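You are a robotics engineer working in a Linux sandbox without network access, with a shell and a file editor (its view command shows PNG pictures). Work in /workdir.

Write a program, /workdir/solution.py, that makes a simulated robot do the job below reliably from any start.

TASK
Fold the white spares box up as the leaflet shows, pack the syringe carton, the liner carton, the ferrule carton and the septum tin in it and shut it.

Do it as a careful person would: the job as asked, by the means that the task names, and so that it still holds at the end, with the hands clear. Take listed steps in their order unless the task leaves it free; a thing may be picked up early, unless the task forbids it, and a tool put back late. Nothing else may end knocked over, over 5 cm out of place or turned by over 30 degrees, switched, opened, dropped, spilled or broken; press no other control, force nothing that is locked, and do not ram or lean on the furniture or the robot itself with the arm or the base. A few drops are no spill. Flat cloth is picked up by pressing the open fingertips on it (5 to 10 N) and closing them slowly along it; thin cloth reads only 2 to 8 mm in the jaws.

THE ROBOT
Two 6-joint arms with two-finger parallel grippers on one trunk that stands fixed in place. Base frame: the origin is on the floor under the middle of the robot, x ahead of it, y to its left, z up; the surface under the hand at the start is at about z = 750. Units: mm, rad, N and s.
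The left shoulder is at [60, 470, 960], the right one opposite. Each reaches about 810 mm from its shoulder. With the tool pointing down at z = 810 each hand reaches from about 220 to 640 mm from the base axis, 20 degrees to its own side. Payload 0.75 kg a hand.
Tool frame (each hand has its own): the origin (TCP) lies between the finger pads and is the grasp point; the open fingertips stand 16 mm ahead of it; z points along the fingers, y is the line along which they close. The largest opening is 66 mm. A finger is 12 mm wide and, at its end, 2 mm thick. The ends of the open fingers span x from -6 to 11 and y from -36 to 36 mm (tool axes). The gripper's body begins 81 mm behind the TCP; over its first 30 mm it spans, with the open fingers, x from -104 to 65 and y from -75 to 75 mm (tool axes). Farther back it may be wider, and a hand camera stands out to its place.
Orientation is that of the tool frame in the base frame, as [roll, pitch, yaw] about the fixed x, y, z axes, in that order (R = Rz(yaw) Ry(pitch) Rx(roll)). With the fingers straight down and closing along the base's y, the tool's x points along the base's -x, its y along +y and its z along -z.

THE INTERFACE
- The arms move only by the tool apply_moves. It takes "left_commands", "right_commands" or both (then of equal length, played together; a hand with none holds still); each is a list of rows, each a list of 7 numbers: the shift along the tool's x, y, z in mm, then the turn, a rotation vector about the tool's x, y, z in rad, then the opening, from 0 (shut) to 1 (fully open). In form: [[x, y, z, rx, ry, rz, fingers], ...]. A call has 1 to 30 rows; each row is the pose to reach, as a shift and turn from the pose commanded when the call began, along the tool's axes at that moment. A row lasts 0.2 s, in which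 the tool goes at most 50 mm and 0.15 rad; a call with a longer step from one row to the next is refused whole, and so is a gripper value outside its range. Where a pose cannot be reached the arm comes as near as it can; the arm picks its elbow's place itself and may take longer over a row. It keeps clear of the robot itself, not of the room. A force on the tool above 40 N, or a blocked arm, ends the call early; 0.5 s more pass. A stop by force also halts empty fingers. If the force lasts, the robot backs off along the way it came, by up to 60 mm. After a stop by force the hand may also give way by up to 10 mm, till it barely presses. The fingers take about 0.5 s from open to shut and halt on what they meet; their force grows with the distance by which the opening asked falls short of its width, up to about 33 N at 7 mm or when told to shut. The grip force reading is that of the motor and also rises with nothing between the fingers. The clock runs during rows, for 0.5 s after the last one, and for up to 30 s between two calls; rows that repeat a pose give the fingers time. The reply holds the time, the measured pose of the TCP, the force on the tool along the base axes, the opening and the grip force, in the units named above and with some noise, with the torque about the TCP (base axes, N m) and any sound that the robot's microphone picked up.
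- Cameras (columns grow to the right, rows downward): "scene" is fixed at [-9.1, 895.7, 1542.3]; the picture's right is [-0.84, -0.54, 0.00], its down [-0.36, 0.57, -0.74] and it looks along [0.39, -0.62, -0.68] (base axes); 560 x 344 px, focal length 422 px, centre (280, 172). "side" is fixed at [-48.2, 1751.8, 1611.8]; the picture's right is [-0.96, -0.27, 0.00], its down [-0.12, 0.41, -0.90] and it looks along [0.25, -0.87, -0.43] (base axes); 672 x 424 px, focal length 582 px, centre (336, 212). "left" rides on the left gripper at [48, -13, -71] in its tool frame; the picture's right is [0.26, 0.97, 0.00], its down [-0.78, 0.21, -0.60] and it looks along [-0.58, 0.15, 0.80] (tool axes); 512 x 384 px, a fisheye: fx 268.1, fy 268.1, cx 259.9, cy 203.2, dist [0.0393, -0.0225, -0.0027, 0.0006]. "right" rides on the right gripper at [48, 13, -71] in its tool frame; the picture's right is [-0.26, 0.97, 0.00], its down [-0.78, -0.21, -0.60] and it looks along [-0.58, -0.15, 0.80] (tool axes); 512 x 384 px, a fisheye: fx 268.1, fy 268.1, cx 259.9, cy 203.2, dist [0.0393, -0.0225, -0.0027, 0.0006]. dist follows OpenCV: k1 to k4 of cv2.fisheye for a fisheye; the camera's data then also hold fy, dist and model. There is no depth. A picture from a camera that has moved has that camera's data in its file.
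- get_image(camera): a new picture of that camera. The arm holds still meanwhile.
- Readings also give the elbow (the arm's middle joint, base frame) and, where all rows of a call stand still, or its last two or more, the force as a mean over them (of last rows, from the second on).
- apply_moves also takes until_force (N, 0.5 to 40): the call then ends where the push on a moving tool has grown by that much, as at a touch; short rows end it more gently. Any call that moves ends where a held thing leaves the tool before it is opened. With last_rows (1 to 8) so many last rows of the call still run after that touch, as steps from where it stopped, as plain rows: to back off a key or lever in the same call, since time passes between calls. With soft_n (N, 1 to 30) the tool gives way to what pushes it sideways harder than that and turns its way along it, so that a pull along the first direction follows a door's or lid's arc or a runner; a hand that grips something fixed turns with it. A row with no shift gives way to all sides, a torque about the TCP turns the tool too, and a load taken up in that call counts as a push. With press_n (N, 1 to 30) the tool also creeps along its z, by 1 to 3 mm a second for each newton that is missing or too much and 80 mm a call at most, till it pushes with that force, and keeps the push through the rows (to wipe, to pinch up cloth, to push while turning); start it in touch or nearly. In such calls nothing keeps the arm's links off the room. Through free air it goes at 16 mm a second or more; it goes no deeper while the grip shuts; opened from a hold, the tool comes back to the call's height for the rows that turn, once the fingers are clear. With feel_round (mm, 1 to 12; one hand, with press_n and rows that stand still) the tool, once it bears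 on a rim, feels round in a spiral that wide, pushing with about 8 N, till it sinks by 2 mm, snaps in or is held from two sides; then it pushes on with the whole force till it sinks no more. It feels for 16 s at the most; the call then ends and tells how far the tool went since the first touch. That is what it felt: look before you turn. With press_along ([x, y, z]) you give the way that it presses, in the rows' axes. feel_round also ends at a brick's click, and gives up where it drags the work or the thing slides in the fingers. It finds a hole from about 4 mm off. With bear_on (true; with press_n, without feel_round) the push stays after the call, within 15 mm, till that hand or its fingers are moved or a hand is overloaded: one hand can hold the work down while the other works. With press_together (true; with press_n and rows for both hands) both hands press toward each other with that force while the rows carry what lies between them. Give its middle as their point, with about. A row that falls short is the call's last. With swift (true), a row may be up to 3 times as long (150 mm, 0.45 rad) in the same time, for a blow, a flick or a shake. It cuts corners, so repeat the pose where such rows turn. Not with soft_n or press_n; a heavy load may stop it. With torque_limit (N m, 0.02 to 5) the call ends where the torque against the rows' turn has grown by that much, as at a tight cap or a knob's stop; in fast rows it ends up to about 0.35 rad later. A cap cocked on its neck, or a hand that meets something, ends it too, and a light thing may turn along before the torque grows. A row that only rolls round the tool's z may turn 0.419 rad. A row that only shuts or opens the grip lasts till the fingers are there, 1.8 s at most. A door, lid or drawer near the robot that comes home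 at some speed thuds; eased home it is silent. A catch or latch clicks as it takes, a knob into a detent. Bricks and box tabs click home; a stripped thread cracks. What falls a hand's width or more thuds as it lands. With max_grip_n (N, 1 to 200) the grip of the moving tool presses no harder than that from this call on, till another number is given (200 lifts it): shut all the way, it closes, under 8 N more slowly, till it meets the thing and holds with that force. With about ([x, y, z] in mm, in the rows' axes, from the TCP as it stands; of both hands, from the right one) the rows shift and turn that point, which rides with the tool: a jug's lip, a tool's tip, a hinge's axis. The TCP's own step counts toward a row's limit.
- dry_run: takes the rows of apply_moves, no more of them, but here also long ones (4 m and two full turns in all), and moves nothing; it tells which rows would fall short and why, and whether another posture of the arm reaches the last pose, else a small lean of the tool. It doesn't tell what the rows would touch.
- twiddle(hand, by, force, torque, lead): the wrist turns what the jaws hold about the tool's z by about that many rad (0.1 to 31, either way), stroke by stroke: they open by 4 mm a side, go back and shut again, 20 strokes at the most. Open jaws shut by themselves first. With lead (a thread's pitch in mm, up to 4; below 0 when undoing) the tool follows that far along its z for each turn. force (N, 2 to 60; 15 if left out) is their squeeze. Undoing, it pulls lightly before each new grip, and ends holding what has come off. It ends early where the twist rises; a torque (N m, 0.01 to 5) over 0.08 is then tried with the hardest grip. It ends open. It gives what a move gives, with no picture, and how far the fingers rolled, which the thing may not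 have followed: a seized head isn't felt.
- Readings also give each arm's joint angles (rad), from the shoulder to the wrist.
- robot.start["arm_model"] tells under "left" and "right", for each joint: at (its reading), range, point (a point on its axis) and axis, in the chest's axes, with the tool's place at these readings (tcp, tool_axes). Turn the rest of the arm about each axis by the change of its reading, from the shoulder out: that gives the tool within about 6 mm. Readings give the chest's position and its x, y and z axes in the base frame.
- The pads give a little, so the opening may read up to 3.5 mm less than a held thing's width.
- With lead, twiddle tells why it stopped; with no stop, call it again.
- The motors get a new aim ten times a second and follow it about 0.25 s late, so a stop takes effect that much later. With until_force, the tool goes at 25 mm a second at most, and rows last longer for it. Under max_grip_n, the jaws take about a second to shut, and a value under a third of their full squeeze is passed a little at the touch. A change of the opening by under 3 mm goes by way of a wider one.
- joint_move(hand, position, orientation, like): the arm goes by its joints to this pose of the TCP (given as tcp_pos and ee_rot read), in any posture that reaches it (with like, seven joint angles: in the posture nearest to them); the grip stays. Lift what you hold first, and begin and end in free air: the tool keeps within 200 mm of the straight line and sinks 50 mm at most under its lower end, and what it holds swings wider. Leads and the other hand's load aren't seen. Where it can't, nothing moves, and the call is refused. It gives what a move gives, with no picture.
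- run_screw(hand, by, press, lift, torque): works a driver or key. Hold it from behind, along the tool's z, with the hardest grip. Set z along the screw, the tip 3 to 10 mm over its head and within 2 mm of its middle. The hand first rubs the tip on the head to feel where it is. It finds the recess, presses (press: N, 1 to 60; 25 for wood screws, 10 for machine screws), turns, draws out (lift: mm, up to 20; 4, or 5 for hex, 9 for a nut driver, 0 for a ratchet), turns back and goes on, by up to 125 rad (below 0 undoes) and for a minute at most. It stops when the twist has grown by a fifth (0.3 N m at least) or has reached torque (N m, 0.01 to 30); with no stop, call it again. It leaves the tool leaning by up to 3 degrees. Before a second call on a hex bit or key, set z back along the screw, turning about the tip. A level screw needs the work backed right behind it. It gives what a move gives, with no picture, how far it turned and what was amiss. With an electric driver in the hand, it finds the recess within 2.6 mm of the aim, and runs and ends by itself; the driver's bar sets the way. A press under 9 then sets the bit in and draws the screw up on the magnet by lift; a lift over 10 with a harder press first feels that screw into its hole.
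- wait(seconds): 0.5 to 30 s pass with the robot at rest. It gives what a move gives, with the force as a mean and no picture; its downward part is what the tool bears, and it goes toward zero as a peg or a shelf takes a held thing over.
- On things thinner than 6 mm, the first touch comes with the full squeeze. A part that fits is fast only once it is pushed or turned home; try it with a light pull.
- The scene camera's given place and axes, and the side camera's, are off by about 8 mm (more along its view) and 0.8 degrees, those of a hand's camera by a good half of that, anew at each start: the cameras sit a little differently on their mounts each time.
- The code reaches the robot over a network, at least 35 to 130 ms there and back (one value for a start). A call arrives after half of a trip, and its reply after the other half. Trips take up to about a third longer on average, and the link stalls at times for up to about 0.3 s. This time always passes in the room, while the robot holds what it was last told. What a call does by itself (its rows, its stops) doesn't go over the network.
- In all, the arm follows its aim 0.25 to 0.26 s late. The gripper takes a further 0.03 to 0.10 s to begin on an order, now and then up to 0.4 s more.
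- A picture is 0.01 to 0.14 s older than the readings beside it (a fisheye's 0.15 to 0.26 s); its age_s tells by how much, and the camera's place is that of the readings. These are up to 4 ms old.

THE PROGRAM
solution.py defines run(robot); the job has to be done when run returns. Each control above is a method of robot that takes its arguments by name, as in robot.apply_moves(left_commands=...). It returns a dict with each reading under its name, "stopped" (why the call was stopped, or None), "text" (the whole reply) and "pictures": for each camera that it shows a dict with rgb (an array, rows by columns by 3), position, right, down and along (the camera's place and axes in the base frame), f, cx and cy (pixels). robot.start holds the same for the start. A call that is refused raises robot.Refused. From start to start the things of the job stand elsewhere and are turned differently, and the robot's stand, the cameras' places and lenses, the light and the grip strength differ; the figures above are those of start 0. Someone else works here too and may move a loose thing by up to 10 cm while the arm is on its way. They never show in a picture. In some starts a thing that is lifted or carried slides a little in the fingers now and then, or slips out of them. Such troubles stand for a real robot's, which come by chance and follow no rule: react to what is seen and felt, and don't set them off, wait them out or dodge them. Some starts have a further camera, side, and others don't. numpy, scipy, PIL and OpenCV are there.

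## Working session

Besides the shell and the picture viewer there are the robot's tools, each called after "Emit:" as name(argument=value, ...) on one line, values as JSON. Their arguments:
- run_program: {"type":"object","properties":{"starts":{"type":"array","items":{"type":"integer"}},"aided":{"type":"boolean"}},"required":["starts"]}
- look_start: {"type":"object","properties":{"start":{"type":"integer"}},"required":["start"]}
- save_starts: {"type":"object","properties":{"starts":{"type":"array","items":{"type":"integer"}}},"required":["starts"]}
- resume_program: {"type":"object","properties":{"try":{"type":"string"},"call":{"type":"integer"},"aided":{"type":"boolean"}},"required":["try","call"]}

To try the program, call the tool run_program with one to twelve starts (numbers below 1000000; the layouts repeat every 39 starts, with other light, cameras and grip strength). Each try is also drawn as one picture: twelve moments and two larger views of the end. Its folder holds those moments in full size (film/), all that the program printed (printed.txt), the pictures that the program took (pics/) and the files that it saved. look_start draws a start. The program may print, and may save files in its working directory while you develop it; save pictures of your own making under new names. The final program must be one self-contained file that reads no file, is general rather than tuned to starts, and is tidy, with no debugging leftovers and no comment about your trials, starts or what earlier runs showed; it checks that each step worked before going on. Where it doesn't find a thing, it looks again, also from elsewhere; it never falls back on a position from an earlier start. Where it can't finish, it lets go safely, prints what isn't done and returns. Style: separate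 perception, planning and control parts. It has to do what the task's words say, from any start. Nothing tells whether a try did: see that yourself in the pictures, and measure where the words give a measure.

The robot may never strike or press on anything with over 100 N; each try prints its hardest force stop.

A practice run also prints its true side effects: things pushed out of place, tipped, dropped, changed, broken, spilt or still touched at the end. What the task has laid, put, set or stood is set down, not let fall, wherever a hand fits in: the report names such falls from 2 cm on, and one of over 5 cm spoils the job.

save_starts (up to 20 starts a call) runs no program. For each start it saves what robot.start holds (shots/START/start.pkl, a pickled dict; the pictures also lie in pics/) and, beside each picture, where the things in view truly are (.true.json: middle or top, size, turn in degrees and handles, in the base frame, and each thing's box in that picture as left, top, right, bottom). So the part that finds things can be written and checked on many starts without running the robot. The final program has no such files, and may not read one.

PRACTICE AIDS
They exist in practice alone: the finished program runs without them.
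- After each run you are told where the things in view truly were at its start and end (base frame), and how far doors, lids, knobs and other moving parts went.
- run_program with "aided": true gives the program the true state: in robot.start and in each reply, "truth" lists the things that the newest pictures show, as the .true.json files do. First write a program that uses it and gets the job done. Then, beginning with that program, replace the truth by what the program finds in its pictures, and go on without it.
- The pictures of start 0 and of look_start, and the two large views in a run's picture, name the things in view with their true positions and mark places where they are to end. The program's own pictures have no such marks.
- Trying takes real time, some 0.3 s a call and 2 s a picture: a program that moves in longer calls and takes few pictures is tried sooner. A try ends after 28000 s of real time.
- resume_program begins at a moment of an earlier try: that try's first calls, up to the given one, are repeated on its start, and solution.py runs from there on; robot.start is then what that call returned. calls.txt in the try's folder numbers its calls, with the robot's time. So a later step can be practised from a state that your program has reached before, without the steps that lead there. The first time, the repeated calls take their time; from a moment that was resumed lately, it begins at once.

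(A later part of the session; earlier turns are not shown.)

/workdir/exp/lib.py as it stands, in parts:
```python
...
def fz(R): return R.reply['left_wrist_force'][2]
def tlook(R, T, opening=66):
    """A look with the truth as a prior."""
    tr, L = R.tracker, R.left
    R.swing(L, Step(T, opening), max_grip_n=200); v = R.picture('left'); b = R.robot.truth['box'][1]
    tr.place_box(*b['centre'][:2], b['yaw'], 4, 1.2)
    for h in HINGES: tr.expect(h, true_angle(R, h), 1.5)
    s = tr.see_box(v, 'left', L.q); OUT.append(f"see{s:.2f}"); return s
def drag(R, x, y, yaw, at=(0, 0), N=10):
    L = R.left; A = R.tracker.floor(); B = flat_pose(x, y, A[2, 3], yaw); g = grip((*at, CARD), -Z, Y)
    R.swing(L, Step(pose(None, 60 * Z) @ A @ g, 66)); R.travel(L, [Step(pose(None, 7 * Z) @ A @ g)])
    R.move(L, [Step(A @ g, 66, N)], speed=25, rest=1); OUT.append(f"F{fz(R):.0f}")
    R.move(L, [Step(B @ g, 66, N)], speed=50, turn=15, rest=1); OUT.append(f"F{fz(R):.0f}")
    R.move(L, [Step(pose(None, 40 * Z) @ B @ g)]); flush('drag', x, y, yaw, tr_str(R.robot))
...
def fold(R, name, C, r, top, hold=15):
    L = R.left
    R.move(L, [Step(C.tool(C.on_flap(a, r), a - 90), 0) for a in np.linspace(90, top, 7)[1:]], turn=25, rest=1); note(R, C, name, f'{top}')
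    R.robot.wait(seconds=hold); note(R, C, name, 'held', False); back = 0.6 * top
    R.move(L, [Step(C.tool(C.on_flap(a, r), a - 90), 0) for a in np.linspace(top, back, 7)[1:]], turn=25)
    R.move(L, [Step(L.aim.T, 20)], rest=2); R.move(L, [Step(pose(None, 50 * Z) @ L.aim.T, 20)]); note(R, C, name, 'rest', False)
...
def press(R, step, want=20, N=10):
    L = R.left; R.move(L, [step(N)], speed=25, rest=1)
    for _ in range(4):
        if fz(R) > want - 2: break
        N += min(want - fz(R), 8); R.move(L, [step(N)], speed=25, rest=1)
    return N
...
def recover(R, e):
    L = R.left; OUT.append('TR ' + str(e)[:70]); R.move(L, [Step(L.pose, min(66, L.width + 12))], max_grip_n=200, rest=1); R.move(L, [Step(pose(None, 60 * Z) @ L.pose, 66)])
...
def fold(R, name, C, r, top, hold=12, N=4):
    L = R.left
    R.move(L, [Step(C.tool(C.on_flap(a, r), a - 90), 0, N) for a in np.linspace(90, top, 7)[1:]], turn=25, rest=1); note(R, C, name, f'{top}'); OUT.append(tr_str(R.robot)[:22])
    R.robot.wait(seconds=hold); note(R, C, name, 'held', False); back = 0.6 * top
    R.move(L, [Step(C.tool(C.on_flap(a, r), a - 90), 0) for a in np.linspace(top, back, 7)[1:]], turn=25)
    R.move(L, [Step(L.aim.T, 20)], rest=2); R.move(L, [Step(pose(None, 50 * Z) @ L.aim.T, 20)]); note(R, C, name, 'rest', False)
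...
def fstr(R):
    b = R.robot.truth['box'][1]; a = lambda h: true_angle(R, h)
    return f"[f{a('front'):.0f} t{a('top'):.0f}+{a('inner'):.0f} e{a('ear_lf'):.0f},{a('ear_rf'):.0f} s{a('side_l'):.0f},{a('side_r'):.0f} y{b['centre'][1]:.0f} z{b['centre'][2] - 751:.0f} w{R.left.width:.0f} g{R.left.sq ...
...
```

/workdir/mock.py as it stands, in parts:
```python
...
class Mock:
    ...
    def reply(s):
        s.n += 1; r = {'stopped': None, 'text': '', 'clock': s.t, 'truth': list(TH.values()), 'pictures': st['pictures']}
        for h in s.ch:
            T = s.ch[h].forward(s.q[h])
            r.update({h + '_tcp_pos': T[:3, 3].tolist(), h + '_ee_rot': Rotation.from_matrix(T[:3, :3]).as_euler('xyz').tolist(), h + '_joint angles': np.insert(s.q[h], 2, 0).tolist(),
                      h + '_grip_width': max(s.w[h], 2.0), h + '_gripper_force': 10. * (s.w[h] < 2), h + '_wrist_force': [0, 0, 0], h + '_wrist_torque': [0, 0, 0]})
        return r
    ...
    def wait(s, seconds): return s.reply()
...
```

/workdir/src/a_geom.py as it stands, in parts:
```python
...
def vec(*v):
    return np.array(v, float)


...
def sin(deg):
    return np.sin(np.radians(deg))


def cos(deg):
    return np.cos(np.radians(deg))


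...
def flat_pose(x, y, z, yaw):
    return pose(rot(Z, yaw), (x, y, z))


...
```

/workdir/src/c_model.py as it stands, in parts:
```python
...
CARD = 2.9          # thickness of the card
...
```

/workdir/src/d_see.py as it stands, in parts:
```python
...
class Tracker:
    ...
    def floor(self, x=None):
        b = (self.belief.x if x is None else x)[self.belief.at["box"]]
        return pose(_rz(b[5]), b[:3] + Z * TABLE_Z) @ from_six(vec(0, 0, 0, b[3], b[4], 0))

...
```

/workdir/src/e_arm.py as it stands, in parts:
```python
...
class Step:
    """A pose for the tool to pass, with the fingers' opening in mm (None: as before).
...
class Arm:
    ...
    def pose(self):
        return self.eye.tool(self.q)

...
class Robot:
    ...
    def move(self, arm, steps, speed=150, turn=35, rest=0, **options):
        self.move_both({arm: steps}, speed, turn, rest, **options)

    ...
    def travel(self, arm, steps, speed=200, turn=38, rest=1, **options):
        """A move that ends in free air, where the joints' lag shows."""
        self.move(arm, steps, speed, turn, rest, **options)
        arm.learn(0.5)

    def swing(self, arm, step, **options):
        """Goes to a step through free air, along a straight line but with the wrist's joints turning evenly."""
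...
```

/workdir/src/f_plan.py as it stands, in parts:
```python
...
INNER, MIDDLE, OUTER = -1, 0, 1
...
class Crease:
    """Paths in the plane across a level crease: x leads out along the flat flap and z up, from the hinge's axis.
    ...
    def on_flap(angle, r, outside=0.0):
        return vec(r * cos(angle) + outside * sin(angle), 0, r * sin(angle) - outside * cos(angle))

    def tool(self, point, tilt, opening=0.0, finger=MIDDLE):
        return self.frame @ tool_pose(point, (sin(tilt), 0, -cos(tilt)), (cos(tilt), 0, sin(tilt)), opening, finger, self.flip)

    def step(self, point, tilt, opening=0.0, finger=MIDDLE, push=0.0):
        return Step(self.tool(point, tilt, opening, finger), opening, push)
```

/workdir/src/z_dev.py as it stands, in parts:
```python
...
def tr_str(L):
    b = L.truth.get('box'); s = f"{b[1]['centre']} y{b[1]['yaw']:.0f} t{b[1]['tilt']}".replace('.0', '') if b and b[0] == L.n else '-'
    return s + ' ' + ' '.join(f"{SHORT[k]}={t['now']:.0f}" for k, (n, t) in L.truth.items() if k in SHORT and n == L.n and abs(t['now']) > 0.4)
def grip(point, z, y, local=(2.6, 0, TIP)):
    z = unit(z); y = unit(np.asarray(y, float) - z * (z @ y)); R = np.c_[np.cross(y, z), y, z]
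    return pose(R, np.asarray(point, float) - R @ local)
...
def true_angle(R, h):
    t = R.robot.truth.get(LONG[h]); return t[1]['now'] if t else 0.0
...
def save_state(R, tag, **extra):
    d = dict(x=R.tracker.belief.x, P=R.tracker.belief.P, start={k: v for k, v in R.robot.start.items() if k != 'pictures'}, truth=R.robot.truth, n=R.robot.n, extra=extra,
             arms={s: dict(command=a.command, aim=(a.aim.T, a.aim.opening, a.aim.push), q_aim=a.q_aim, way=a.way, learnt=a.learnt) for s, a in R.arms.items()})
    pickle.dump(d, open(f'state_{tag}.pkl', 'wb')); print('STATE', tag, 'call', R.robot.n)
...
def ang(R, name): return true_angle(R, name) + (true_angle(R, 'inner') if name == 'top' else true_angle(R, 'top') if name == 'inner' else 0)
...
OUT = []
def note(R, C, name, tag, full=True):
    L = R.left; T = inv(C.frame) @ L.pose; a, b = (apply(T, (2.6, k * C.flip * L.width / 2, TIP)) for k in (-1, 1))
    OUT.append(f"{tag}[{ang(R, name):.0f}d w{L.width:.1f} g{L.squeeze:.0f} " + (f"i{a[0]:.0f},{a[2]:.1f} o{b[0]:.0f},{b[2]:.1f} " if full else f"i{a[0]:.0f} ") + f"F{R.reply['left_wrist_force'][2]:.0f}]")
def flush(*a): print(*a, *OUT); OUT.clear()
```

Emit:
resume_program(try="028_start0", call=145, aided=true)

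```text
start 0: the program ran to its end; ended at 513 s after 129 calls; force stops 1, the hardest at 40 N; side effects: none; picture: runs/029_start0/film.png
truly, at the start (base frame, mm): white spares box middle [412.0, 257.0, 751.0], turned 0.0 degrees; syringe carton middle [466.0, -183.0, 764.0], turned -121.0 degrees; white spares box inside top [412.0, 259.0, 753.0], turned 0.0 degrees; liner carton middle [404.0, -131.0, 763.0], turned -126.0 degrees; ferrule carton middle [351.0, -59.0, 763.0], turned -119.0 degrees; septum tin middle [304.0, -132.0, 764.0], turned -123.0 degrees; grey picking tray middle [392.0, -135.0, 756.0], turned -123.0 degrees; white spares box left side middle [294.0, 257.0, 751.0], turned to 0.0 degrees (shut 90.0, open 0.0); white spares box front wall middle [413.0, 149.0, 751.0], turned to -0.0 degrees (shut 90.0, open 0.0); white spares box left front ear middle [295.0, 149.0, 751.0], turned to -0.0 degrees (shut 90.0, open 0.0); white spares box wall top middle [413.0, 119.0, 751.0], turned to -0.0 degrees (shut 90.0, open 0.0); white spares box inner wall middle [413.0, 90.0, 751.0], turned to -0.0 degrees (shut 90.0, open 0.0); white spares box back wall middle [412.0, 366.0, 751.0], turned to -0.0 degrees (shut 90.0, open 0.0); white spares box left back ear middle [294.0, 364.0, 751.0], turned to 0.0 degrees (shut 90.0, open 0.0); headspace cap middle [605.0, -64.0, 821.0], turned -90.0 degrees; white spares box right side middle [530.0, 258.0, 751.0], turned to 0.0 degrees (shut 90.0, open 0.0)
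truly, at the end (base frame, mm): white spares box middle [373.0, 370.0, 752.0], turned 0.0 degrees; syringe carton middle [466.0, -183.0, 764.0], turned -121.0 degrees; white spares box inside top [373.0, 372.0, 753.0], turned 0.0 degrees; liner carton middle [404.0, -131.0, 763.0], turned -126.0 degrees; ferrule carton middle [351.0, -59.0, 763.0], turned -119.0 degrees; septum tin middle [304.0, -132.0, 764.0], turned -123.0 degrees; white spares box left front ear middle [308.0, 288.0, 781.0], turned to 82.9 degrees (shut 90.0, open 0.0); white spares box right front ear middle [439.0, 289.0, 781.0], turned to 84.2 degrees (shut 90.0, open 0.0); white spares box inner wall middle [374.0, 220.0, 776.0], turned to 68.3 degrees (shut 90.0, open 0.0); white spares box front wall middle [373.0, 262.0, 752.0], turned to -0.2 degrees (shut 90.0, open 0.0); white spares box wall top middle [374.0, 232.0, 752.0], turned to 1.1 degrees (shut 90.0, open 0.0); white spares box left side middle [279.0, 370.0, 778.0], turned to 84.0 degrees (shut 90.0, open 0.0); white spares box right side middle [467.0, 371.0, 778.0], turned to 83.9 degrees (shut 90.0, open 0.0); white spares box right back ear middle [438.0, 452.0, 781.0], turned to 83.9 degrees (shut 90.0, open 0.0); white spares box left back ear middle [307.0, 455.0, 781.0], turned to 76.7 degrees (shut 90.0, open 0.0); grey picking tray middle [392.0, -135.0, 756.0], turned -123.0 degrees
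truly, parts that move: white spares box left side turns from 90 (shut) to 0 (open) degrees: 0 at the start, 0 to 86.6 on the way, 84 at the end; white spares box front wall turns from 90 (shut) to 0 (open) degrees: -0 at the start, -0.2 to 9.6 on the way, -0.2 at the end; white spares box left front ear turns from 90 (shut) to 0 (open) degrees: -0 at the start, -8.1 to 145.7 on the way, 82.9 at the end; white spares box wall top turns from 90 (shut) to 0 (open) degrees: -0 at the start, -0.7 to 13.9 on the way, 1.1 at the end; white spares box inner wall turns from 90 (shut) to 0 (open) degrees: -0 at the start, -0.1 to 115.9 on the way, 68.3 at the end; white spares box back wall turns from 90 (shut) to 0 (open) degrees: -0 at the start, -1.5 to 6.8 on the way, 6.8 at the end; white spares box left back ear turns from 90 (shut) to 0 (open) degrees: 0 at the start, -7.5 to 139 on the way, 76.7 at the end; white spares box right side turns from 90 (shut) to 0 (open) degrees: 0 at the start, -0.2 to 144.7 on the way, 83.9 at the end
```

```bash
cd /workdir; cat $(ls -d runs/* | tail -1)/more.txt
```

```text
ear_rb -1 -> [440, 211, 752] y14 t0 side_l=84 front=0 ear_lf=83 ear_lb=77 side_r=84 ear_rb=84 ear_rf=75 see0.90 w2.2 g33.3 [426, 219, 752] y8 t0 side_l=84 front=1 ear_lb=77 side_r=86 ear_rb=60 ear_rf=75 90:89 [429, 218, 752] y8 t 120:118 [429, 217, 752] y9 t 150:145 [434, 213, 752] y11 
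ear_rf 1 -> [448, 220, 751] y8 t0 ear_lf=83 side_r=84 ear_rf=85 see0.89 w2.0 g33.2 [440, 211, 752] y14 t0 front=0 side_r=84 ear_rf=75 100:100 [444, 209, 760] y13  125:124 [445, 210, 759] y13  150:146 [447, 216, 754] y9 t
drag 380 290 5 [384, 282, 752] y4 t0 side_l=84 ear_lf=83 ear_lb=77 side_r=84 ear_rb=84 ear_rf=85 see0.98 F9 F10
STATE ears call 176
inner 0 see0.87 see0.97 N26 F20 m1.2 t-1.5 s1.1[2d w62.2 g16 i-13,-0.4 o50,-2.5 F20] R[0d w53.1 g0 i-12 F14]
inner 0 see0.93 N30 F22 m0.4 t-1.5 s0.7[1d w61.6 g17 i-13,-1.2 o48,-3.3 F21] R[1d w49.9 g0 i-14 F8]
inner 0 see0.93 N32 F20 m0.6 t-2.0 s1.0[2d w62.3 g16 i-13,-0.7 o49,-3.1 F20] TR stopped in row 10 (left hand): the held thing left the tool; the comma
inner 0 see0.90 N31 F21 m0.7 t-2.0 s1.0[8d w61.5 g16 i-12,-0.8 o49,-3.3 F22] R[52d w52.3 g1 i-15 F9]
inner 0 see0.90 N30 F21 m1.3 t-1.0 s0.9[15d w61.8 g15 i-14,-0.3 o47,-2.0 F21] R[60d w49.0 g0 i-13 F9]
inner fork see0.93 met[32d w24.4 g32 i13,10.5 o37,10.4 F16] f[50d w12.5 g33 i24 F4] f[71d w5.6 g33 i25 F4] f[87d w2.0 g33 i3 F-3]
STATE inner call 262
15,85[f8 t10+78 e83,84 s84,84 y354 z5 w2 g33 F-4] 30,80[f9 t10+84 e83,84 s84,84 y360 z10 w2 g33 F-4] 45,72[f9 t10+89 e83,84 s84,84 y367 z14 w2 g33 F-6] 60,66[f9 t10+96 e83,84 s84,84 y378 z19 w2 g32 F5] 75,60[f10 t10+103 e83,84 s84,84 y391 z22 w2 g33 F4] 90,58[f10 t10+116 e83,84 s84,84 y407 z23 w2 g33 F4] [f10 t10+116 e83,84 s84,84 y407 z23 w2 g33 F4]
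[373, 370, 752] y0 t0 side_l=84 ear_lf=83 top=1 inner=68 ear_lb=77 side_r=84 ear_rb=84 ear_rf=84 [f-0 t1+68 e83,84 s84,84 y370 z1 w20 g0 F-8] see0.85
STATE b call 274
```

```bash
cd /workdir; cat >> exp/lib.py <<'EOF'
def clamp_front(R, flip, N=14, ex=4, roll=40, upto=88, hold=12):
    L = R.left; tr = R.tracker; C = Crease(tr.floor(), 'front', flip); n = 61.5; a = ang(R, 'inner')
    out = max(0, 50 * cos(a)) + 8; t = 3.0; zt = 6.5
    R.travel(L, [C.step((n + out, 0, 75), t, 66, OUTER), C.step((n + out, 0, 40), t, 66, OUTER), C.step((n + 6, 0, zt + 8), t, 66, OUTER)], speed=80); OUT.append(fstr(R))
    R.move(L, [C.step((n - 3, 0, zt + 3), t, 66, OUTER)], speed=25, rest=1); OUT.append(fstr(R))
    C.frame = C.frame @ pose(None, -3 * X); P = vec(n - 66, 0, CARD / 2); t = 0.5
    N = press(R, lambda N: C.step(P, t, 66, INNER, N), 16, N); note(R, C, 'front', f'N{N:.0f}')
    R.move(L, [Step(C.tool(P, t, 65, INNER), 66 - ex, N)], rest=1); note(R, C, 'front', 's'); OUT.append(fstr(R))
    w = L.width + 1; d = w - n; c = min(66 - ex, L.width - 2)
    def span(r, f): return (Crease.on_flap(f, n) - P) @ vec(cos(r), 0, sin(r))
    for part in (((3, 3), (8, 8), (14, 14)), ((22, 22), (32, 32), (roll, roll)), ((roll, 55), (roll, 70)), ((roll, 80), (roll, upto))):
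        R.move(L, [Step(C.tool(P, r, span(r, f), INNER), span(r, f) - ex, N * (1 - r / 120)) for r, f in part], turn=25, speed=30, rest=1); OUT.append(f"{part[-1]}" + fstr(R))
    R.robot.wait(seconds=hold); OUT.append(fstr(R))
    R.move(L, [Step(C.tool(P + 4 * Z, roll, 66, INNER), 66)], speed=30, rest=1); OUT.append(fstr(R))
    R.move(L, [Step(pose(None, 90 * Z) @ L.aim.T, 66)]); OUT.append(fstr(R))
EOF
cat > exp/e18.py <<'EOF'
RESUME = '/workdir/runs/029_start0/state_inner.pkl'
def experiment(R):
    tr, L = R.tracker, R.left; flip, r = R.extra['flip'], R.extra['r']
    C = Crease(tr.floor(), 'inner', flip); fold(R, 'inner', C, r, 142); flush(flip, r, tr_str(R.robot))
    tlook(R, tr.floor() @ grip((0, 0, 170), -Z, Y)); drag(R, 380, 270, 5)
    tlook(R, Crease(tr.floor(), 'front', flip).tool((40, 0, 110), 0)); save_state(R, 'a', flip=flip)
    try: clamp_front(R, flip)
    except Trouble as e: recover(R, e)
    flush(); tlook(R, Crease(tr.floor(), 'front', flip).tool((20, 0, 130), 0)); flush(tr_str(R.robot)); save_state(R, 'b', flip=flip)
EOF
./mk e18
```

```text
ok
```

Emit:
resume_program(try="029_start0", call=262, aided=true)

```text
start 0: the program ran to its end; ended at 550 s after 30 calls; force stops 0; side effects: none; picture: runs/030_start0/film.png
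truly, at the start (base frame, mm): white spares box middle [412.0, 257.0, 751.0], turned 0.0 degrees; syringe carton middle [466.0, -183.0, 764.0], turned -121.0 degrees; white spares box inside top [412.0, 259.0, 753.0], turned 0.0 degrees; liner carton middle [404.0, -131.0, 763.0], turned -126.0 degrees; ferrule carton middle [351.0, -59.0, 763.0], turned -119.0 degrees; septum tin middle [304.0, -132.0, 764.0], turned -123.0 degrees; grey picking tray middle [392.0, -135.0, 756.0], turned -123.0 degrees; white spares box left side middle [294.0, 257.0, 751.0], turned to 0.0 degrees (shut 90.0, open 0.0); white spares box front wall middle [413.0, 149.0, 751.0], turned to -0.0 degrees (shut 90.0, open 0.0); white spares box left front ear middle [295.0, 149.0, 751.0], turned to -0.0 degrees (shut 90.0, open 0.0); white spares box wall top middle [413.0, 119.0, 751.0], turned to -0.0 degrees (shut 90.0, open 0.0); white spares box inner wall middle [413.0, 90.0, 751.0], turned to -0.0 degrees (shut 90.0, open 0.0); white spares box back wall middle [412.0, 366.0, 751.0], turned to -0.0 degrees (shut 90.0, open 0.0); white spares box left back ear middle [294.0, 364.0, 751.0], turned to 0.0 degrees (shut 90.0, open 0.0); headspace cap middle [605.0, -64.0, 821.0], turned -90.0 degrees; white spares box right side middle [530.0, 258.0, 751.0], turned to 0.0 degrees (shut 90.0, open 0.0)
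truly, at the end (base frame, mm): white spares box middle [380.0, 346.0, 752.0], turned 1.0 degrees; syringe carton middle [466.0, -183.0, 764.0], turned -121.0 degrees; white spares box inside top [380.0, 347.0, 753.0], turned 1.0 degrees; liner carton middle [404.0, -131.0, 763.0], turned -126.0 degrees; ferrule carton middle [351.0, -59.0, 763.0], turned -119.0 degrees; septum tin middle [304.0, -132.0, 764.0], turned -123.0 degrees; white spares box inner wall middle [383.0, 200.0, 778.0], turned to 79.0 degrees (shut 90.0, open 0.0); white spares box left front ear middle [316.0, 262.0, 781.0], turned to 82.9 degrees (shut 90.0, open 0.0); white spares box right front ear middle [447.0, 266.0, 781.0], turned to 84.2 degrees (shut 90.0, open 0.0); white spares box wall top middle [383.0, 208.0, 752.0], turned to 1.5 degrees (shut 90.0, open 0.0); white spares box front wall middle [382.0, 237.0, 752.0], turned to 0.1 degrees (shut 90.0, open 0.0); white spares box left side middle [285.0, 343.0, 778.0], turned to 84.0 degrees (shut 90.0, open 0.0); white spares box right side middle [474.0, 348.0, 778.0], turned to 83.8 degrees (shut 90.0, open 0.0); white spares box right back ear middle [443.0, 428.0, 781.0], turned to 83.9 degrees (shut 90.0, open 0.0); white spares box left back ear middle [312.0, 429.0, 781.0], turned to 76.7 degrees (shut 90.0, open 0.0); vial cap middle [604.0, 200.0, 782.0], turned -90.0 degrees
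truly, parts that move: white spares box left side turns from 90 (shut) to 0 (open) degrees: 0 at the start, 0 to 84.1 on the way, 84 at the end; white spares box front wall turns from 90 (shut) to 0 (open) degrees: -0 at the start, -0.1 to 7.1 on the way, 0.1 at the end; white spares box left front ear turns from 90 (shut) to 0 (open) degrees: -0 at the start, -0 to 83.1 on the way, 82.9 at the end; white spares box wall top turns from 90 (shut) to 0 (open) degrees: -0 at the start, -0.7 to 13.9 on the way, 1.5 at the end; white spares box inner wall turns from 90 (shut) to 0 (open) degrees: -0 at the start, -0 to 132.9 on the way, 79 at the end; white spares box back wall turns from 90 (shut) to 0 (open) degrees: -0 at the start, -1 to 0.1 on the way, -0 at the end; white spares box left back ear turns from 90 (shut) to 0 (open) degrees: 0 at the start, 0 to 76.9 on the way, 76.7 at the end; white spares box right side turns from 90 (shut) to 0 (open) degrees: 0 at the start, 0 to 86.4 on the way, 83.8 at the end
```

```bash
cd /workdir; cat $(ls -d runs/* | tail -1)/more.txt
```

```text
-1 36.306967731065 [373, 350, 751] y0 t0 side_l=84 ear_lf=83 top=1 inner=79 ear_lb=77 side_r=84 ear_rb=84 ear_rf=84 142[140d w1.6 g33 i-27,23.4 o-26,24.7 F6] [377, 348, 751] y-1 t0 held[142d w1.6 g33 i-27 F6] rest[80d w19.8 g0 i-8 F-7]
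drag 380 270 5 [378, 324, 752] y1 t0 side_l=84 ear_lf=83 top=1 inner=79 ear_lb=77 side_r=84 ear_rb=84 ear_rf=84 see0.94 F13 F6
STATE a call 276
see0.89 [f0 t1+79 e83,84 s84,84 y324 z0 w66 g0 F5] [f0 t1+80 e83,84 s84,84 y332 z0 w66 g0 F2] N28[0d w66.1 g1 i-8,-0.8 o58,-1.1 F17] s[0d w62.2 g1 i-7,-1.0 o55,-1.3 F24] [f0 t2+81 e83,84 s84,84 y333 z1 w62 g1 F24] (14, 14)[f7 t2+89 e83,84 s84,84 y332 z1 w62 g1 F24] (40, 40)[f2 t4+105 e83,84 s84,84 y331 z1 w62 g0 F9] (40, 70)[f0 t5+113 e83,84 s84,84 y332 z1 w51 g0 F8] (40, 88)[f-0 t4+116 e83,84 s84,84 y343 z1 w39 g0 F7] [f-0 t4+117 e83,84 s84,84 y344 z0 w39 g0 F7] [f0 t2+79 e83,84 s84,84 y346 z1 w66 g0 F-7] [f0 t2+79 e83,84 s84,84 y346 z1 w66 g0 F-8]
[380, 346, 752] y1 t0 side_l=84 ear_lf=83 top=2 inner=79 ear_lb=77 side_r=84 ear_rb=84 ear_rf=84 see0.97
STATE b call 292
```

```bash
cd /workdir; cat >> exp/lib.py <<'EOF'
def clamp_front(R, flip, N=14, c=57, force=200, roll=40, upto=88, hold=12, want=18, t=0.5):
    L = R.left; tr = R.tracker; C = Crease(tr.floor(), 'front', flip); n = 61.5; a = ang(R, 'inner')
    out = max(0, 50 * cos(a)) + 8; zt = 6.5
    R.travel(L, [C.step((n + out, 0, 75), 3, 66, OUTER), C.step((n + out, 0, 40), 3, 66, OUTER), C.step((n + 6, 0, zt + 8), 3, 66, OUTER)], speed=80)
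    R.move(L, [C.step((n - 1, 0, zt + 3), 3, 66, OUTER)], speed=25, rest=1); OUT.append(fstr(R))
    C.frame = C.frame @ pose(None, -3 * X); P = vec(n - 64, 0, CARD / 2)
    N = press(R, lambda N: C.step(P, t, 66, INNER, N), want, N); note(R, C, 'front', f'N{N:.0f}')
    R.move(L, [Step(C.tool(P, t, 62, INNER), c, N)], rest=3, max_grip_n=force); note(R, C, 'front', 's'); OUT.append(fstr(R))
    w = L.width + 1
    for part in ((3, 8, 14), (22, 32, roll)):
        R.move(L, [Step(C.tool(P, r, w - r / 40, INNER), c, N * (1 - r / 120)) for r in part], turn=25, speed=30, rest=1); OUT.append(f"{part[-1]}" + fstr(R))
    if true_angle(R, 'front') > 20:
        for f in (55, 70, 80, upto):
            span = w * cos(f - roll); R.move(L, [Step(C.tool(P, roll, span, INNER), max(0, span - 4), N * 0.6)], speed=30, rest=1, max_grip_n=200); OUT.append(f"{f}" + fstr(R))
        R.robot.wait(seconds=hold); OUT.append(fstr(R))
    R.move(L, [Step(C.tool(P + 4 * Z, roll, 66, INNER), 66)], speed=30, rest=1, max_grip_n=200); OUT.append(fstr(R))
    R.move(L, [Step(pose(None, 90 * Z) @ L.aim.T, 66)]); OUT.append(fstr(R))
def drag(R, x, y, yaw, at=(0, 0), N=16):
    L = R.left; A = R.tracker.floor(); B = flat_pose(x, y, A[2, 3], yaw); g = grip((*at, CARD), -Z, Y)
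    R.swing(L, Step(pose(None, 80 * Z) @ A @ g, 66)); R.travel(L, [Step(pose(None, 7 * Z) @ A @ g)])
    R.move(L, [Step(A @ g, 66, N)], speed=25, rest=1); OUT.append(f"F{fz(R):.0f}")
    R.move(L, [Step(B @ g, 66, N)], speed=50, turn=15, rest=1); OUT.append(f"F{fz(R):.0f}")
    R.move(L, [Step(pose(None, 80 * Z) @ B @ g)]); flush('drag', x, y, yaw, tr_str(R.robot))
EOF
cat > exp/e19.py <<'EOF'
RESUME = '/workdir/runs/029_start0/state_inner.pkl'
def experiment(R):
    tr, L = R.tracker, R.left; flip, r = R.extra['flip'], R.extra['r']
    C = Crease(tr.floor(), 'inner', flip); fold(R, 'inner', C, r, 152); flush(flip, r, tr_str(R.robot))
    tlook(R, tr.floor() @ grip((0, 0, 170), -Z, Y)); drag(R, 380, 280, 5, N=20)
    tlook(R, Crease(tr.floor(), 'front', flip).tool((40, 0, 110), 0)); save_state(R, 'a', flip=flip)
    for v in (dict(), dict(c=0, force=10), dict(c=55, want=22), dict(c=0, force=14, t=-1), dict(c=56, t=2)):
        try: clamp_front(R, flip, **v)
        except Trouble as e: recover(R, e)
        flush(v); tlook(R, Crease(tr.floor(), 'front', flip).tool((20, 0, 130), 0)); flush(tr_str(R.robot))
        if true_angle(R, 'front') > 20: break
    save_state(R, 'b', flip=flip)
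EOF
./mk e19
```

```text
ok
```

Emit:
resume_program(try="029_start0", call=262, aided=true)

```text
start 0: the program ran to its end; ended at 607 s after 64 calls; force stops 0; side effects: none; picture: runs/031_start0/film.png
truly, at the start (base frame, mm): white spares box middle [412.0, 257.0, 751.0], turned 0.0 degrees; syringe carton middle [466.0, -183.0, 764.0], turned -121.0 degrees; white spares box inside top [412.0, 259.0, 753.0], turned 0.0 degrees; liner carton middle [404.0, -131.0, 763.0], turned -126.0 degrees; ferrule carton middle [351.0, -59.0, 763.0], turned -119.0 degrees; septum tin middle [304.0, -132.0, 764.0], turned -123.0 degrees; grey picking tray middle [392.0, -135.0, 756.0], turned -123.0 degrees; white spares box left side middle [294.0, 257.0, 751.0], turned to 0.0 degrees (shut 90.0, open 0.0); white spares box front wall middle [413.0, 149.0, 751.0], turned to -0.0 degrees (shut 90.0, open 0.0); white spares box left front ear middle [295.0, 149.0, 751.0], turned to -0.0 degrees (shut 90.0, open 0.0); white spares box wall top middle [413.0, 119.0, 751.0], turned to -0.0 degrees (shut 90.0, open 0.0); white spares box inner wall middle [413.0, 90.0, 751.0], turned to -0.0 degrees (shut 90.0, open 0.0); white spares box back wall middle [412.0, 366.0, 751.0], turned to -0.0 degrees (shut 90.0, open 0.0); white spares box left back ear middle [294.0, 364.0, 751.0], turned to 0.0 degrees (shut 90.0, open 0.0); headspace cap middle [605.0, -64.0, 821.0], turned -90.0 degrees; white spares box right side middle [530.0, 258.0, 751.0], turned to 0.0 degrees (shut 90.0, open 0.0)
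truly, at the end (base frame, mm): white spares box middle [381.0, 324.0, 752.0], turned 2.0 degrees; syringe carton middle [466.0, -183.0, 764.0], turned -121.0 degrees; white spares box inside top [381.0, 326.0, 753.0], turned 2.0 degrees; liner carton middle [404.0, -131.0, 763.0], turned -126.0 degrees; ferrule carton middle [351.0, -59.0, 763.0], turned -119.0 degrees; septum tin middle [304.0, -132.0, 764.0], turned -123.0 degrees; white spares box inner wall middle [385.0, 193.0, 800.0], turned to 79.5 degrees (shut 90.0, open 0.0); white spares box wall top middle [385.0, 190.0, 773.0], turned to 1.4 degrees (shut 90.0, open 0.0); white spares box right front ear middle [449.0, 245.0, 781.0], turned to 84.2 degrees (shut 90.0, open 0.0); white spares box front wall middle [385.0, 218.0, 762.0], turned to 22.3 degrees (shut 90.0, open 0.0); white spares box left front ear middle [319.0, 241.0, 781.0], turned to 83.9 degrees (shut 90.0, open 0.0); white spares box right side middle [476.0, 327.0, 778.0], turned to 83.8 degrees (shut 90.0, open 0.0); white spares box left side middle [287.0, 321.0, 778.0], turned to 84.0 degrees (shut 90.0, open 0.0); white spares box right back ear middle [444.0, 408.0, 781.0], turned to 83.5 degrees (shut 90.0, open 0.0); white spares box left back ear middle [313.0, 407.0, 781.0], turned to 76.6 degrees (shut 90.0, open 0.0); vial cap middle [604.0, 200.0, 782.0], turned -90.0 degrees
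truly, parts that move: white spares box left side turns from 90 (shut) to 0 (open) degrees: 0 at the start, 0 to 84 on the way, 84 at the end; white spares box front wall turns from 90 (shut) to 0 (open) degrees: -0 at the start, -0 to 50.9 on the way, 22.3 at the end; white spares box left front ear turns from 90 (shut) to 0 (open) degrees: -0 at the start, -0 to 84.1 on the way, 83.9 at the end; white spares box wall top turns from 90 (shut) to 0 (open) degrees: -0 at the start, -0 to 11.5 on the way, 1.4 at the end; white spares box inner wall turns from 90 (shut) to 0 (open) degrees: -0 at the start, -0 to 135 on the way, 79.5 at the end; white spares box back wall turns from 90 (shut) to 0 (open) degrees: -0 at the start, -0.1 to 0.1 on the way, -0.1 at the end; white spares box left back ear turns from 90 (shut) to 0 (open) degrees: 0 at the start, 0 to 76.7 on the way, 76.6 at the end; white spares box right side turns from 90 (shut) to 0 (open) degrees: 0 at the start, 0 to 83.9 on the way, 83.8 at the end
```

```bash
cd /workdir; cat $(ls -d runs/* | tail -1)/more.txt
```

```text
-1 36.306967731065 [374, 351, 751] y-1 t0 side_l=84 front=0 ear_lf=83 top=1 inner=79 side_r=84 ear_rb=84 ear_rf=84 152[143d w1.7 g33 i-30,24.7 o-29,26.3 F22] [380, 347, 751] y-1 t0 held[143d w1.7 g33 i-30 F22] rest[80d w19.6 g0 i-9 F-7]
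drag 380 280 5 [383, 288, 752] y1 t0 side_l=84 ear_lf=83 top=1 inner=79 ear_lb=77 side_r=84 ear_rb=84 ear_rf=84 see0.94 F18 F13
STATE a call 276
{} see0.95 [f0 t2+81 e83,84 s84,84 y295 z0 w66 g0 F4] N30[0d w66.1 g1 i-7,-0.9 o59,-1.4 F18] s[0d w60.3 g10 i-5,-0.8 o55,-1.2 F23] [f0 t3+88 e83,84 s84,84 y296 z1 w60 g10 F23] 14[f14 t3+89 e83,84 s84,84 y296 z1 w60 g8 F22] 40[f40 t4+89 e83,84 s84,84 y296 z0 w58 g6 F14] 55[f40 t4+89 e83,84 s84,84 y296 z0 w58 g11 F15] 70[f40 t8+101 e83,84 s84,84 y296 z0 w54 g16 F16] 80[f39 t11+108 e83,84 s84,84 y298 z0 w50 g23 F19] 88[f39 t11+107 e84,84 s84,84 y298 z0 w46 g32 F24] [f39 t11+107 e84,84 s84,84 y299 z0 w46 g32 F24] [f10 t2+79 e84,84 s84,84 y307 z1 w65 g0 F-8] [f10 t2+79 e84,84 s84,84 y307 z1 w65 g0 F-8]
[382, 307, 752] y2 t0 side_l=84 front=10 ear_lf=84 top=2 inner=79 ear_lb=77 side_r=84 ear_rb=84 ear_rf=84 see0.92
{'c': 0, 'force': 10} [f10 t1+79 e84,84 s84,84 y309 z1 w66 g1 F5] N29[10d w65.6 g0 i-4,0.1 o61,-0.1 F16] s[11d w63.6 g9 i-4,0.1 o60,0.2 F20] [f11 t1+79 e84,84 s84,84 y309 z0 w64 g9 F20] 14[f26 t1+79 e84,84 s84,84 y309 z0 w63 g8 F22] 40[f51 t2+79 e84,84 s84,84 y312 z0 w55 g10 F10] 55[f42 t2+83 e84,84 s84,84 y313 z0 w59 g0 F10] 70[f42 t4+89 e84,84 s84,84 y313 z0 w55 g12 F14] 80[f42 t9+98 e84,84 s84,84 y314 z0 w51 g16 F19] 88[f42 t12+105 e84,84 s84,84 y314 z1 w46 g20 F19] [f42 t11+105 e84,84 s84,84 y315 z1 w46 g20 F19] [f19 t2+84 e84,84 s84,84 y316 z1 w66 g0 F-8] [f19 t2+79 e84,84 s84,84 y316 z1 w66 g0 F-8]
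[383, 316, 752] y2 t0 side_l=84 front=19 ear_lf=84 top=2 inner=79 ear_lb=77 side_r=84 ear_rb=84 ear_rf=84 see0.93
{'c': 55, 'want': 22} [f19 t2+79 e84,84 s84,84 y316 z1 w66 g0 F4] N38[18d w65.9 g0 i-7,-0.3 o59,-0.6 F18] s[25d w56.6 g8 i-3,-0.5 o53,-0.5 F25] [f25 t1+80 e84,84 s84,84 y318 z1 w57 g8 F25] 14[f40 t1+80 e84,84 s84,84 y318 z1 w56 g4 F24] TR stopped in row 4 (left hand): the held thing left the tool; the comman
[381, 324, 752] y2 t0 side_l=84 front=22 ear_lf=84 top=1 inner=80 ear_lb=77 side_r=84 ear_rb=84 ear_rf=84 see0.96
STATE b call 326
```

```bash
cd /workdir; cat >> exp/lib.py <<'EOF'
def wall2(f, t, r, outside=0.0, top=8):
    return Crease.on_flap(f, 53.2) + Crease.on_flap(f + top, 6.8) + Crease.on_flap(f + t, r, outside)
def sounds(R): return ' '.join(l for l in R.reply['text'].split('\n') if any(w in l.lower() for w in ('sound', 'hear', 'click', 'microph')))
def roll_over(R, flip, r=36, tau=-20):
    L = R.left; C = Crease(R.tracker.floor(), 'front', flip); f0, t0 = true_angle(R, 'front'), ang(R, 'inner')
    at = lambda f, t, out=CARD / 2 + 1.5, tau=tau: C.step(wall2(f, t, r, out), tau, 66, INNER)
    ta = min(tau, f0 + t0 - 135)
    R.swing(L, Step(pose(None, 50 * Z) @ at(f0, t0, 15, ta).T, 66)); R.travel(L, [at(f0, t0, 12, ta)], speed=60); OUT.append(fstr(R))
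    for s in (0, .25, .5, .75, 1):
        f, t = f0 + s * (90 - f0), t0 + s * (105 - t0)
        R.move(L, [at(f, t, tau=ta + s * (tau - ta))], speed=50); OUT.append(f"{f:.0f},{t:.0f}" + fstr(R))
    for t in (120, 135):
        R.move(L, [at(90, t)], speed=50); OUT.append(f"{t:.0f}" + fstr(R))
    flush()
    for t, ta in ((135, -12), (150, -8), (165, -3)):
        I = wall2(90, t, r, CARD / 2); w = (CARD / 2 - I[0]) / cos(ta)
        R.move(L, [C.step(I, ta, w, INNER)], speed=40, rest=1); OUT.append(f"{t:.0f}/{w:.0f}" + fstr(R))
    R.move(L, [Step(C.tool((-3.4, 0, 22), 0), 0)], speed=40, rest=3); OUT.append(fstr(R))
    R.move(L, [Step(C.tool((-3.4, 0, 22), 0), 0, 6)], speed=20, rest=2); OUT.append(fstr(R))
    R.move(L, [Step(C.tool((-3.4, 0, 22), 0), 25)], speed=40, rest=2); OUT.append(fstr(R))
    R.move(L, [Step(C.tool((-3.4, 0, 100), 0), 25)]); OUT.append(fstr(R)); flush()
EOF
cat > exp/e20.py <<'EOF'
RESUME = '/workdir/runs/031_start0/state_b.pkl'
def experiment(R):
    tr, L = R.tracker, R.left; flip = R.extra['flip']
    try: roll_over(R, flip)
    except Trouble as e: recover(R, e); flush()
    tlook(R, Crease(tr.floor(), 'front', flip).tool((0, 0, 130), 0)); flush(tr_str(R.robot)); save_state(R, 'c', flip=flip)
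EOF
./mk e20
```

```text
ok
```

Emit:
resume_program(try="031_start0", call=326, aided=true)

```text
start 0: the program ran to its end; ended at 628 s after 18 calls; force stops 0; side effects: none; picture: runs/032_start0/film.png
truly, at the start (base frame, mm): white spares box middle [412.0, 257.0, 751.0], turned 0.0 degrees; syringe carton middle [466.0, -183.0, 764.0], turned -121.0 degrees; white spares box inside top [412.0, 259.0, 753.0], turned 0.0 degrees; liner carton middle [404.0, -131.0, 763.0], turned -126.0 degrees; ferrule carton middle [351.0, -59.0, 763.0], turned -119.0 degrees; septum tin middle [304.0, -132.0, 764.0], turned -123.0 degrees; grey picking tray middle [392.0, -135.0, 756.0], turned -123.0 degrees; white spares box left side middle [294.0, 257.0, 751.0], turned to 0.0 degrees (shut 90.0, open 0.0); white spares box front wall middle [413.0, 149.0, 751.0], turned to -0.0 degrees (shut 90.0, open 0.0); white spares box left front ear middle [295.0, 149.0, 751.0], turned to -0.0 degrees (shut 90.0, open 0.0); white spares box wall top middle [413.0, 119.0, 751.0], turned to -0.0 degrees (shut 90.0, open 0.0); white spares box inner wall middle [413.0, 90.0, 751.0], turned to -0.0 degrees (shut 90.0, open 0.0); white spares box back wall middle [412.0, 366.0, 751.0], turned to -0.0 degrees (shut 90.0, open 0.0); white spares box left back ear middle [294.0, 364.0, 751.0], turned to 0.0 degrees (shut 90.0, open 0.0); headspace cap middle [605.0, -64.0, 821.0], turned -90.0 degrees; white spares box right side middle [530.0, 258.0, 751.0], turned to 0.0 degrees (shut 90.0, open 0.0)
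truly, at the end (base frame, mm): white spares box middle [379.0, 384.0, 752.0], turned 1.0 degrees; syringe carton middle [466.0, -183.0, 764.0], turned -121.0 degrees; white spares box inside top [379.0, 386.0, 753.0], turned 1.0 degrees; liner carton middle [404.0, -131.0, 763.0], turned -126.0 degrees; ferrule carton middle [351.0, -59.0, 763.0], turned -119.0 degrees; septum tin middle [304.0, -132.0, 764.0], turned -123.0 degrees; white spares box inner wall middle [383.0, 246.0, 796.0], turned to 72.8 degrees (shut 90.0, open 0.0); white spares box wall top middle [383.0, 248.0, 769.0], turned to -0.6 degrees (shut 90.0, open 0.0); white spares box front wall middle [382.0, 277.0, 760.0], turned to 18.1 degrees (shut 90.0, open 0.0); white spares box right front ear middle [447.0, 304.0, 781.0], turned to 84.2 degrees (shut 90.0, open 0.0); white spares box left front ear middle [316.0, 301.0, 781.0], turned to 83.9 degrees (shut 90.0, open 0.0); white spares box right side middle [474.0, 386.0, 778.0], turned to 83.8 degrees (shut 90.0, open 0.0); white spares box left side middle [285.0, 382.0, 778.0], turned to 84.0 degrees (shut 90.0, open 0.0); vial cap middle [604.0, 200.0, 782.0], turned -90.0 degrees; sample vial middle [604.0, 200.0, 768.0], turned -90.0 degrees; vial cap middle [604.0, 157.0, 782.0], turned -90.0 degrees
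truly, parts that move: white spares box left side turns from 90 (shut) to 0 (open) degrees: 0 at the start, 0 to 84 on the way, 84 at the end; white spares box front wall turns from 90 (shut) to 0 (open) degrees: -0 at the start, -0 to 50.9 on the way, 18.1 at the end; white spares box left front ear turns from 90 (shut) to 0 (open) degrees: -0 at the start, -0 to 84.1 on the way, 83.9 at the end; white spares box wall top turns from 90 (shut) to 0 (open) degrees: -0 at the start, -0.7 to 11.5 on the way, -0.6 at the end; white spares box inner wall turns from 90 (shut) to 0 (open) degrees: -0 at the start, -0 to 135 on the way, 72.8 at the end; white spares box back wall turns from 90 (shut) to 0 (open) degrees: -0 at the start, -0.1 to 0.1 on the way, -0.1 at the end; white spares box left back ear turns from 90 (shut) to 0 (open) degrees: 0 at the start, 0 to 76.7 on the way, 76.6 at the end; white spares box right side turns from 90 (shut) to 0 (open) degrees: 0 at the start, 0 to 83.9 on the way, 83.8 at the end
```

```bash
cd /workdir; cat $(ls -d runs/* | tail -1)/more.txt
```

```text
[f22 t1+80 e84,84 s84,84 y324 z1 w66 g0 F3] 22,81[f22 t1+80 e84,84 s84,84 y324 z1 w66 g0 F-5] 39,87[f23 t1+81 e84,84 s84,84 y341 z0 w66 g0 F-5] 56,93[f24 t2+80 e84,84 s84,84 y354 z1 w66 g0 F-4] 73,99[f24 t2+80 e84,84 s84,84 y354 z1 w66 g0 F-5] 90,105[f24 t2+80 e84,84 s84,84 y354 z1 w66 g0 F-6] 120[f24 t2+80 e84,84 s84,84 y354 z1 w66 g0 F3] 135[f24 t2+80 e84,84 s84,84 y354 z1 w66 g0 F4]
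135/30[f23 t1+79 e84,84 s84,84 y376 z0 w30 g0 F-6] 150/22[f23 t1+79 e84,84 s84,84 y380 z0 w21 g0 F-5] 165/13[f22 t0+77 e84,84 s84,84 y381 z0 w14 g0 F-7] [f19 t-1+72 e84,84 s84,84 y383 z1 w2 g33 F-0] [f18 t-1+73 e84,84 s84,84 y384 z1 w2 g34 F4] [f18 t-1+73 e84,84 s84,84 y384 z1 w25 g0 F2] [f18 t-1+73 e84,84 s84,84 y384 z1 w25 g0 F-9]
[379, 384, 752] y1 t0 side_l=84 front=18 ear_lf=84 top=-1 inner=73 side_r=84 ear_rf=84 see0.98
STATE c call 344
```

```bash
cd /workdir; cat >> exp/lib.py <<'EOF'
def grip_raise(R, flip, r=34, hold=12, phi=152, top=93):
    L = R.left; C = Crease(R.tracker.floor(), 'front', flip); f0, t0 = true_angle(R, 'front'), ang(R, 'inner')
    at = lambda f, t, r=r, w=0, N=0: Step(C.tool(wall2(f, t, r), f + t - 90), w, N)
    R.swing(L, at(f0, t0, 75, 26)); R.travel(L, [at(f0, t0, r, 26)], speed=60); R.move(L, [at(f0, t0)], rest=2); OUT.append(fstr(R))
    for f in np.linspace(f0, top, 6)[1:]:
        t = min(t0 + 8, phi - f); R.move(L, [at(f, t)], speed=40, turn=25); OUT.append(f"{f:.0f},{t:.0f}" + fstr(R))
    R.robot.wait(seconds=hold); OUT.append(fstr(R))
    R.move(L, [at(f, t) for f, t in ((80, 65), (68, 70), (56, 72))], speed=40, turn=25); OUT.append(fstr(R))
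    R.move(L, [at(56, 72, r, 24)], rest=2); R.move(L, [at(56, 72, 75, 24)]); OUT.append(fstr(R)); flush()
def roll_over(R, flip, r=36, tau=-15):
    L = R.left; C = Crease(R.tracker.floor(), 'front', flip); f0, t0 = true_angle(R, 'front'), ang(R, 'inner')
    at = lambda f, t, out=CARD / 2 + 0.5, tau=tau: C.step(wall2(f, t, r, out), tau, 66, INNER)
    R.swing(L, Step(pose(None, 40 * Z) @ at(f0, t0).T, 66)); R.travel(L, [Step(pose(None, 10 * Z) @ at(f0, t0).T, 66)], speed=60); OUT.append(fstr(R))
    for f, t in ((f0, t0), (f0, t0 + 15), (f0 + 3, 102), ((f0 + 90) / 2, 108), (90, 112), (90, 125), (90, 135)):
        R.move(L, [at(f, t)], speed=50); OUT.append(f"{f:.0f},{t:.0f}" + fstr(R))
    flush()
    for t, ta in ((135, -12), (150, -8), (165, -3)):
        I = wall2(90, t, r, CARD / 2); w = (CARD / 2 - I[0]) / cos(ta)
        R.move(L, [C.step(I, ta, w, INNER)], speed=40, rest=1); OUT.append(f"{t:.0f}/{w:.0f}" + fstr(R))
    R.move(L, [Step(C.tool((-3.4, 0, 22), 0), 0)], speed=40, rest=3); OUT.append(fstr(R))
    R.move(L, [Step(C.tool((-3.4, 0, 22), 0), 0, 6)], speed=20, rest=2); OUT.append(fstr(R))
    R.move(L, [Step(C.tool((-3.4, 0, 22), 0), 25)], speed=40, rest=2); OUT.append(fstr(R))
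    R.move(L, [Step(C.tool((-3.4, 0, 100), 0), 25)]); OUT.append(fstr(R)); flush()
EOF
cat > exp/e21.py <<'EOF'
RESUME = '/workdir/runs/031_start0/state_b.pkl'
def experiment(R):
    tr, L = R.tracker, R.left; flip = R.extra['flip']
    try: grip_raise(R, flip)
    except Trouble as e: recover(R, e); flush()
    tlook(R, Crease(tr.floor(), 'front', flip).tool((20, 0, 140), 0)); flush(tr_str(R.robot)); save_state(R, 'c', flip=flip)
    try: roll_over(R, flip)
    except Trouble as e: recover(R, e); flush()
    tlook(R, Crease(tr.floor(), 'front', flip).tool((0, 0, 140), 0)); flush(tr_str(R.robot)); save_state(R, 'd', flip=flip)
EOF
./mk e21
```

```text
ok
```

Emit:
resume_program(try="031_start0", call=326, aided=true)

```text
start 0: the program ran to its end; ended at 656 s after 32 calls; force stops 0; side effects: none; picture: runs/033_start0/film.png
truly, at the start (base frame, mm): white spares box middle [412.0, 257.0, 751.0], turned 0.0 degrees; syringe carton middle [466.0, -183.0, 764.0], turned -121.0 degrees; white spares box inside top [412.0, 259.0, 753.0], turned 0.0 degrees; liner carton middle [404.0, -131.0, 763.0], turned -126.0 degrees; ferrule carton middle [351.0, -59.0, 763.0], turned -119.0 degrees; septum tin middle [304.0, -132.0, 764.0], turned -123.0 degrees; grey picking tray middle [392.0, -135.0, 756.0], turned -123.0 degrees; white spares box left side middle [294.0, 257.0, 751.0], turned to 0.0 degrees (shut 90.0, open 0.0); white spares box front wall middle [413.0, 149.0, 751.0], turned to -0.0 degrees (shut 90.0, open 0.0); white spares box left front ear middle [295.0, 149.0, 751.0], turned to -0.0 degrees (shut 90.0, open 0.0); white spares box wall top middle [413.0, 119.0, 751.0], turned to -0.0 degrees (shut 90.0, open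 0.0); white spares box inner wall middle [413.0, 90.0, 751.0], turned to -0.0 degrees (shut 90.0, open 0.0); white spares box back wall middle [412.0, 366.0, 751.0], turned to -0.0 degrees (shut 90.0, open 0.0); white spares box left back ear middle [294.0, 364.0, 751.0], turned to 0.0 degrees (shut 90.0, open 0.0); headspace cap middle [605.0, -64.0, 821.0], turned -90.0 degrees; white spares box right side middle [530.0, 258.0, 751.0], turned to 0.0 degrees (shut 90.0, open 0.0)
truly, at the end (base frame, mm): white spares box middle [382.0, 427.0, 751.0], turned 2.0 degrees; syringe carton middle [466.0, -183.0, 764.0], turned -121.0 degrees; white spares box inside top [382.0, 429.0, 753.0], turned 2.0 degrees; liner carton middle [404.0, -131.0, 763.0], turned -126.0 degrees; ferrule carton middle [351.0, -59.0, 763.0], turned -119.0 degrees; septum tin middle [304.0, -132.0, 764.0], turned -123.0 degrees; white spares box inner wall middle [386.0, 295.0, 799.0], turned to 79.5 degrees (shut 90.0, open 0.0); white spares box wall top middle [386.0, 293.0, 772.0], turned to 1.5 degrees (shut 90.0, open 0.0); white spares box front wall middle [385.0, 321.0, 761.0], turned to 21.1 degrees (shut 90.0, open 0.0); white spares box right front ear middle [449.0, 348.0, 781.0], turned to 84.2 degrees (shut 90.0, open 0.0); white spares box left front ear middle [319.0, 344.0, 781.0], turned to 83.9 degrees (shut 90.0, open 0.0); white spares box right side middle [476.0, 430.0, 778.0], turned to 83.8 degrees (shut 90.0, open 0.0); white spares box left side middle [287.0, 424.0, 778.0], turned to 83.9 degrees (shut 90.0, open 0.0); vial cap middle [604.0, 200.0, 782.0], turned -90.0 degrees; grey picking tray middle [392.0, -135.0, 756.0], turned -123.0 degrees; sample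 vial middle [604.0, 200.0, 768.0], turned -90.0 degrees
truly, parts that move: white spares box left side turns from 90 (shut) to 0 (open) degrees: 0 at the start, 0 to 84 on the way, 83.9 at the end; white spares box front wall turns from 90 (shut) to 0 (open) degrees: -0 at the start, -0 to 32.7 on the way, 21.1 at the end; white spares box left front ear turns from 90 (shut) to 0 (open) degrees: -0 at the start, -0 to 83.9 on the way, 83.9 at the end; white spares box wall top turns from 90 (shut) to 0 (open) degrees: -0 at the start, -0 to 3.9 on the way, 1.5 at the end; white spares box inner wall turns from 90 (shut) to 0 (open) degrees: -0 at the start, -0 to 109.4 on the way, 79.5 at the end; white spares box back wall turns from 90 (shut) to 0 (open) degrees: -0 at the start, -0 to 3.9 on the way, 0.1 at the end; white spares box left back ear turns from 90 (shut) to 0 (open) degrees: 0 at the start, 0 to 76.6 on the way, 76.6 at the end; white spares box right side turns from 90 (shut) to 0 (open) degrees: 0 at the start, 0 to 83.8 on the way, 83.8 at the end
```

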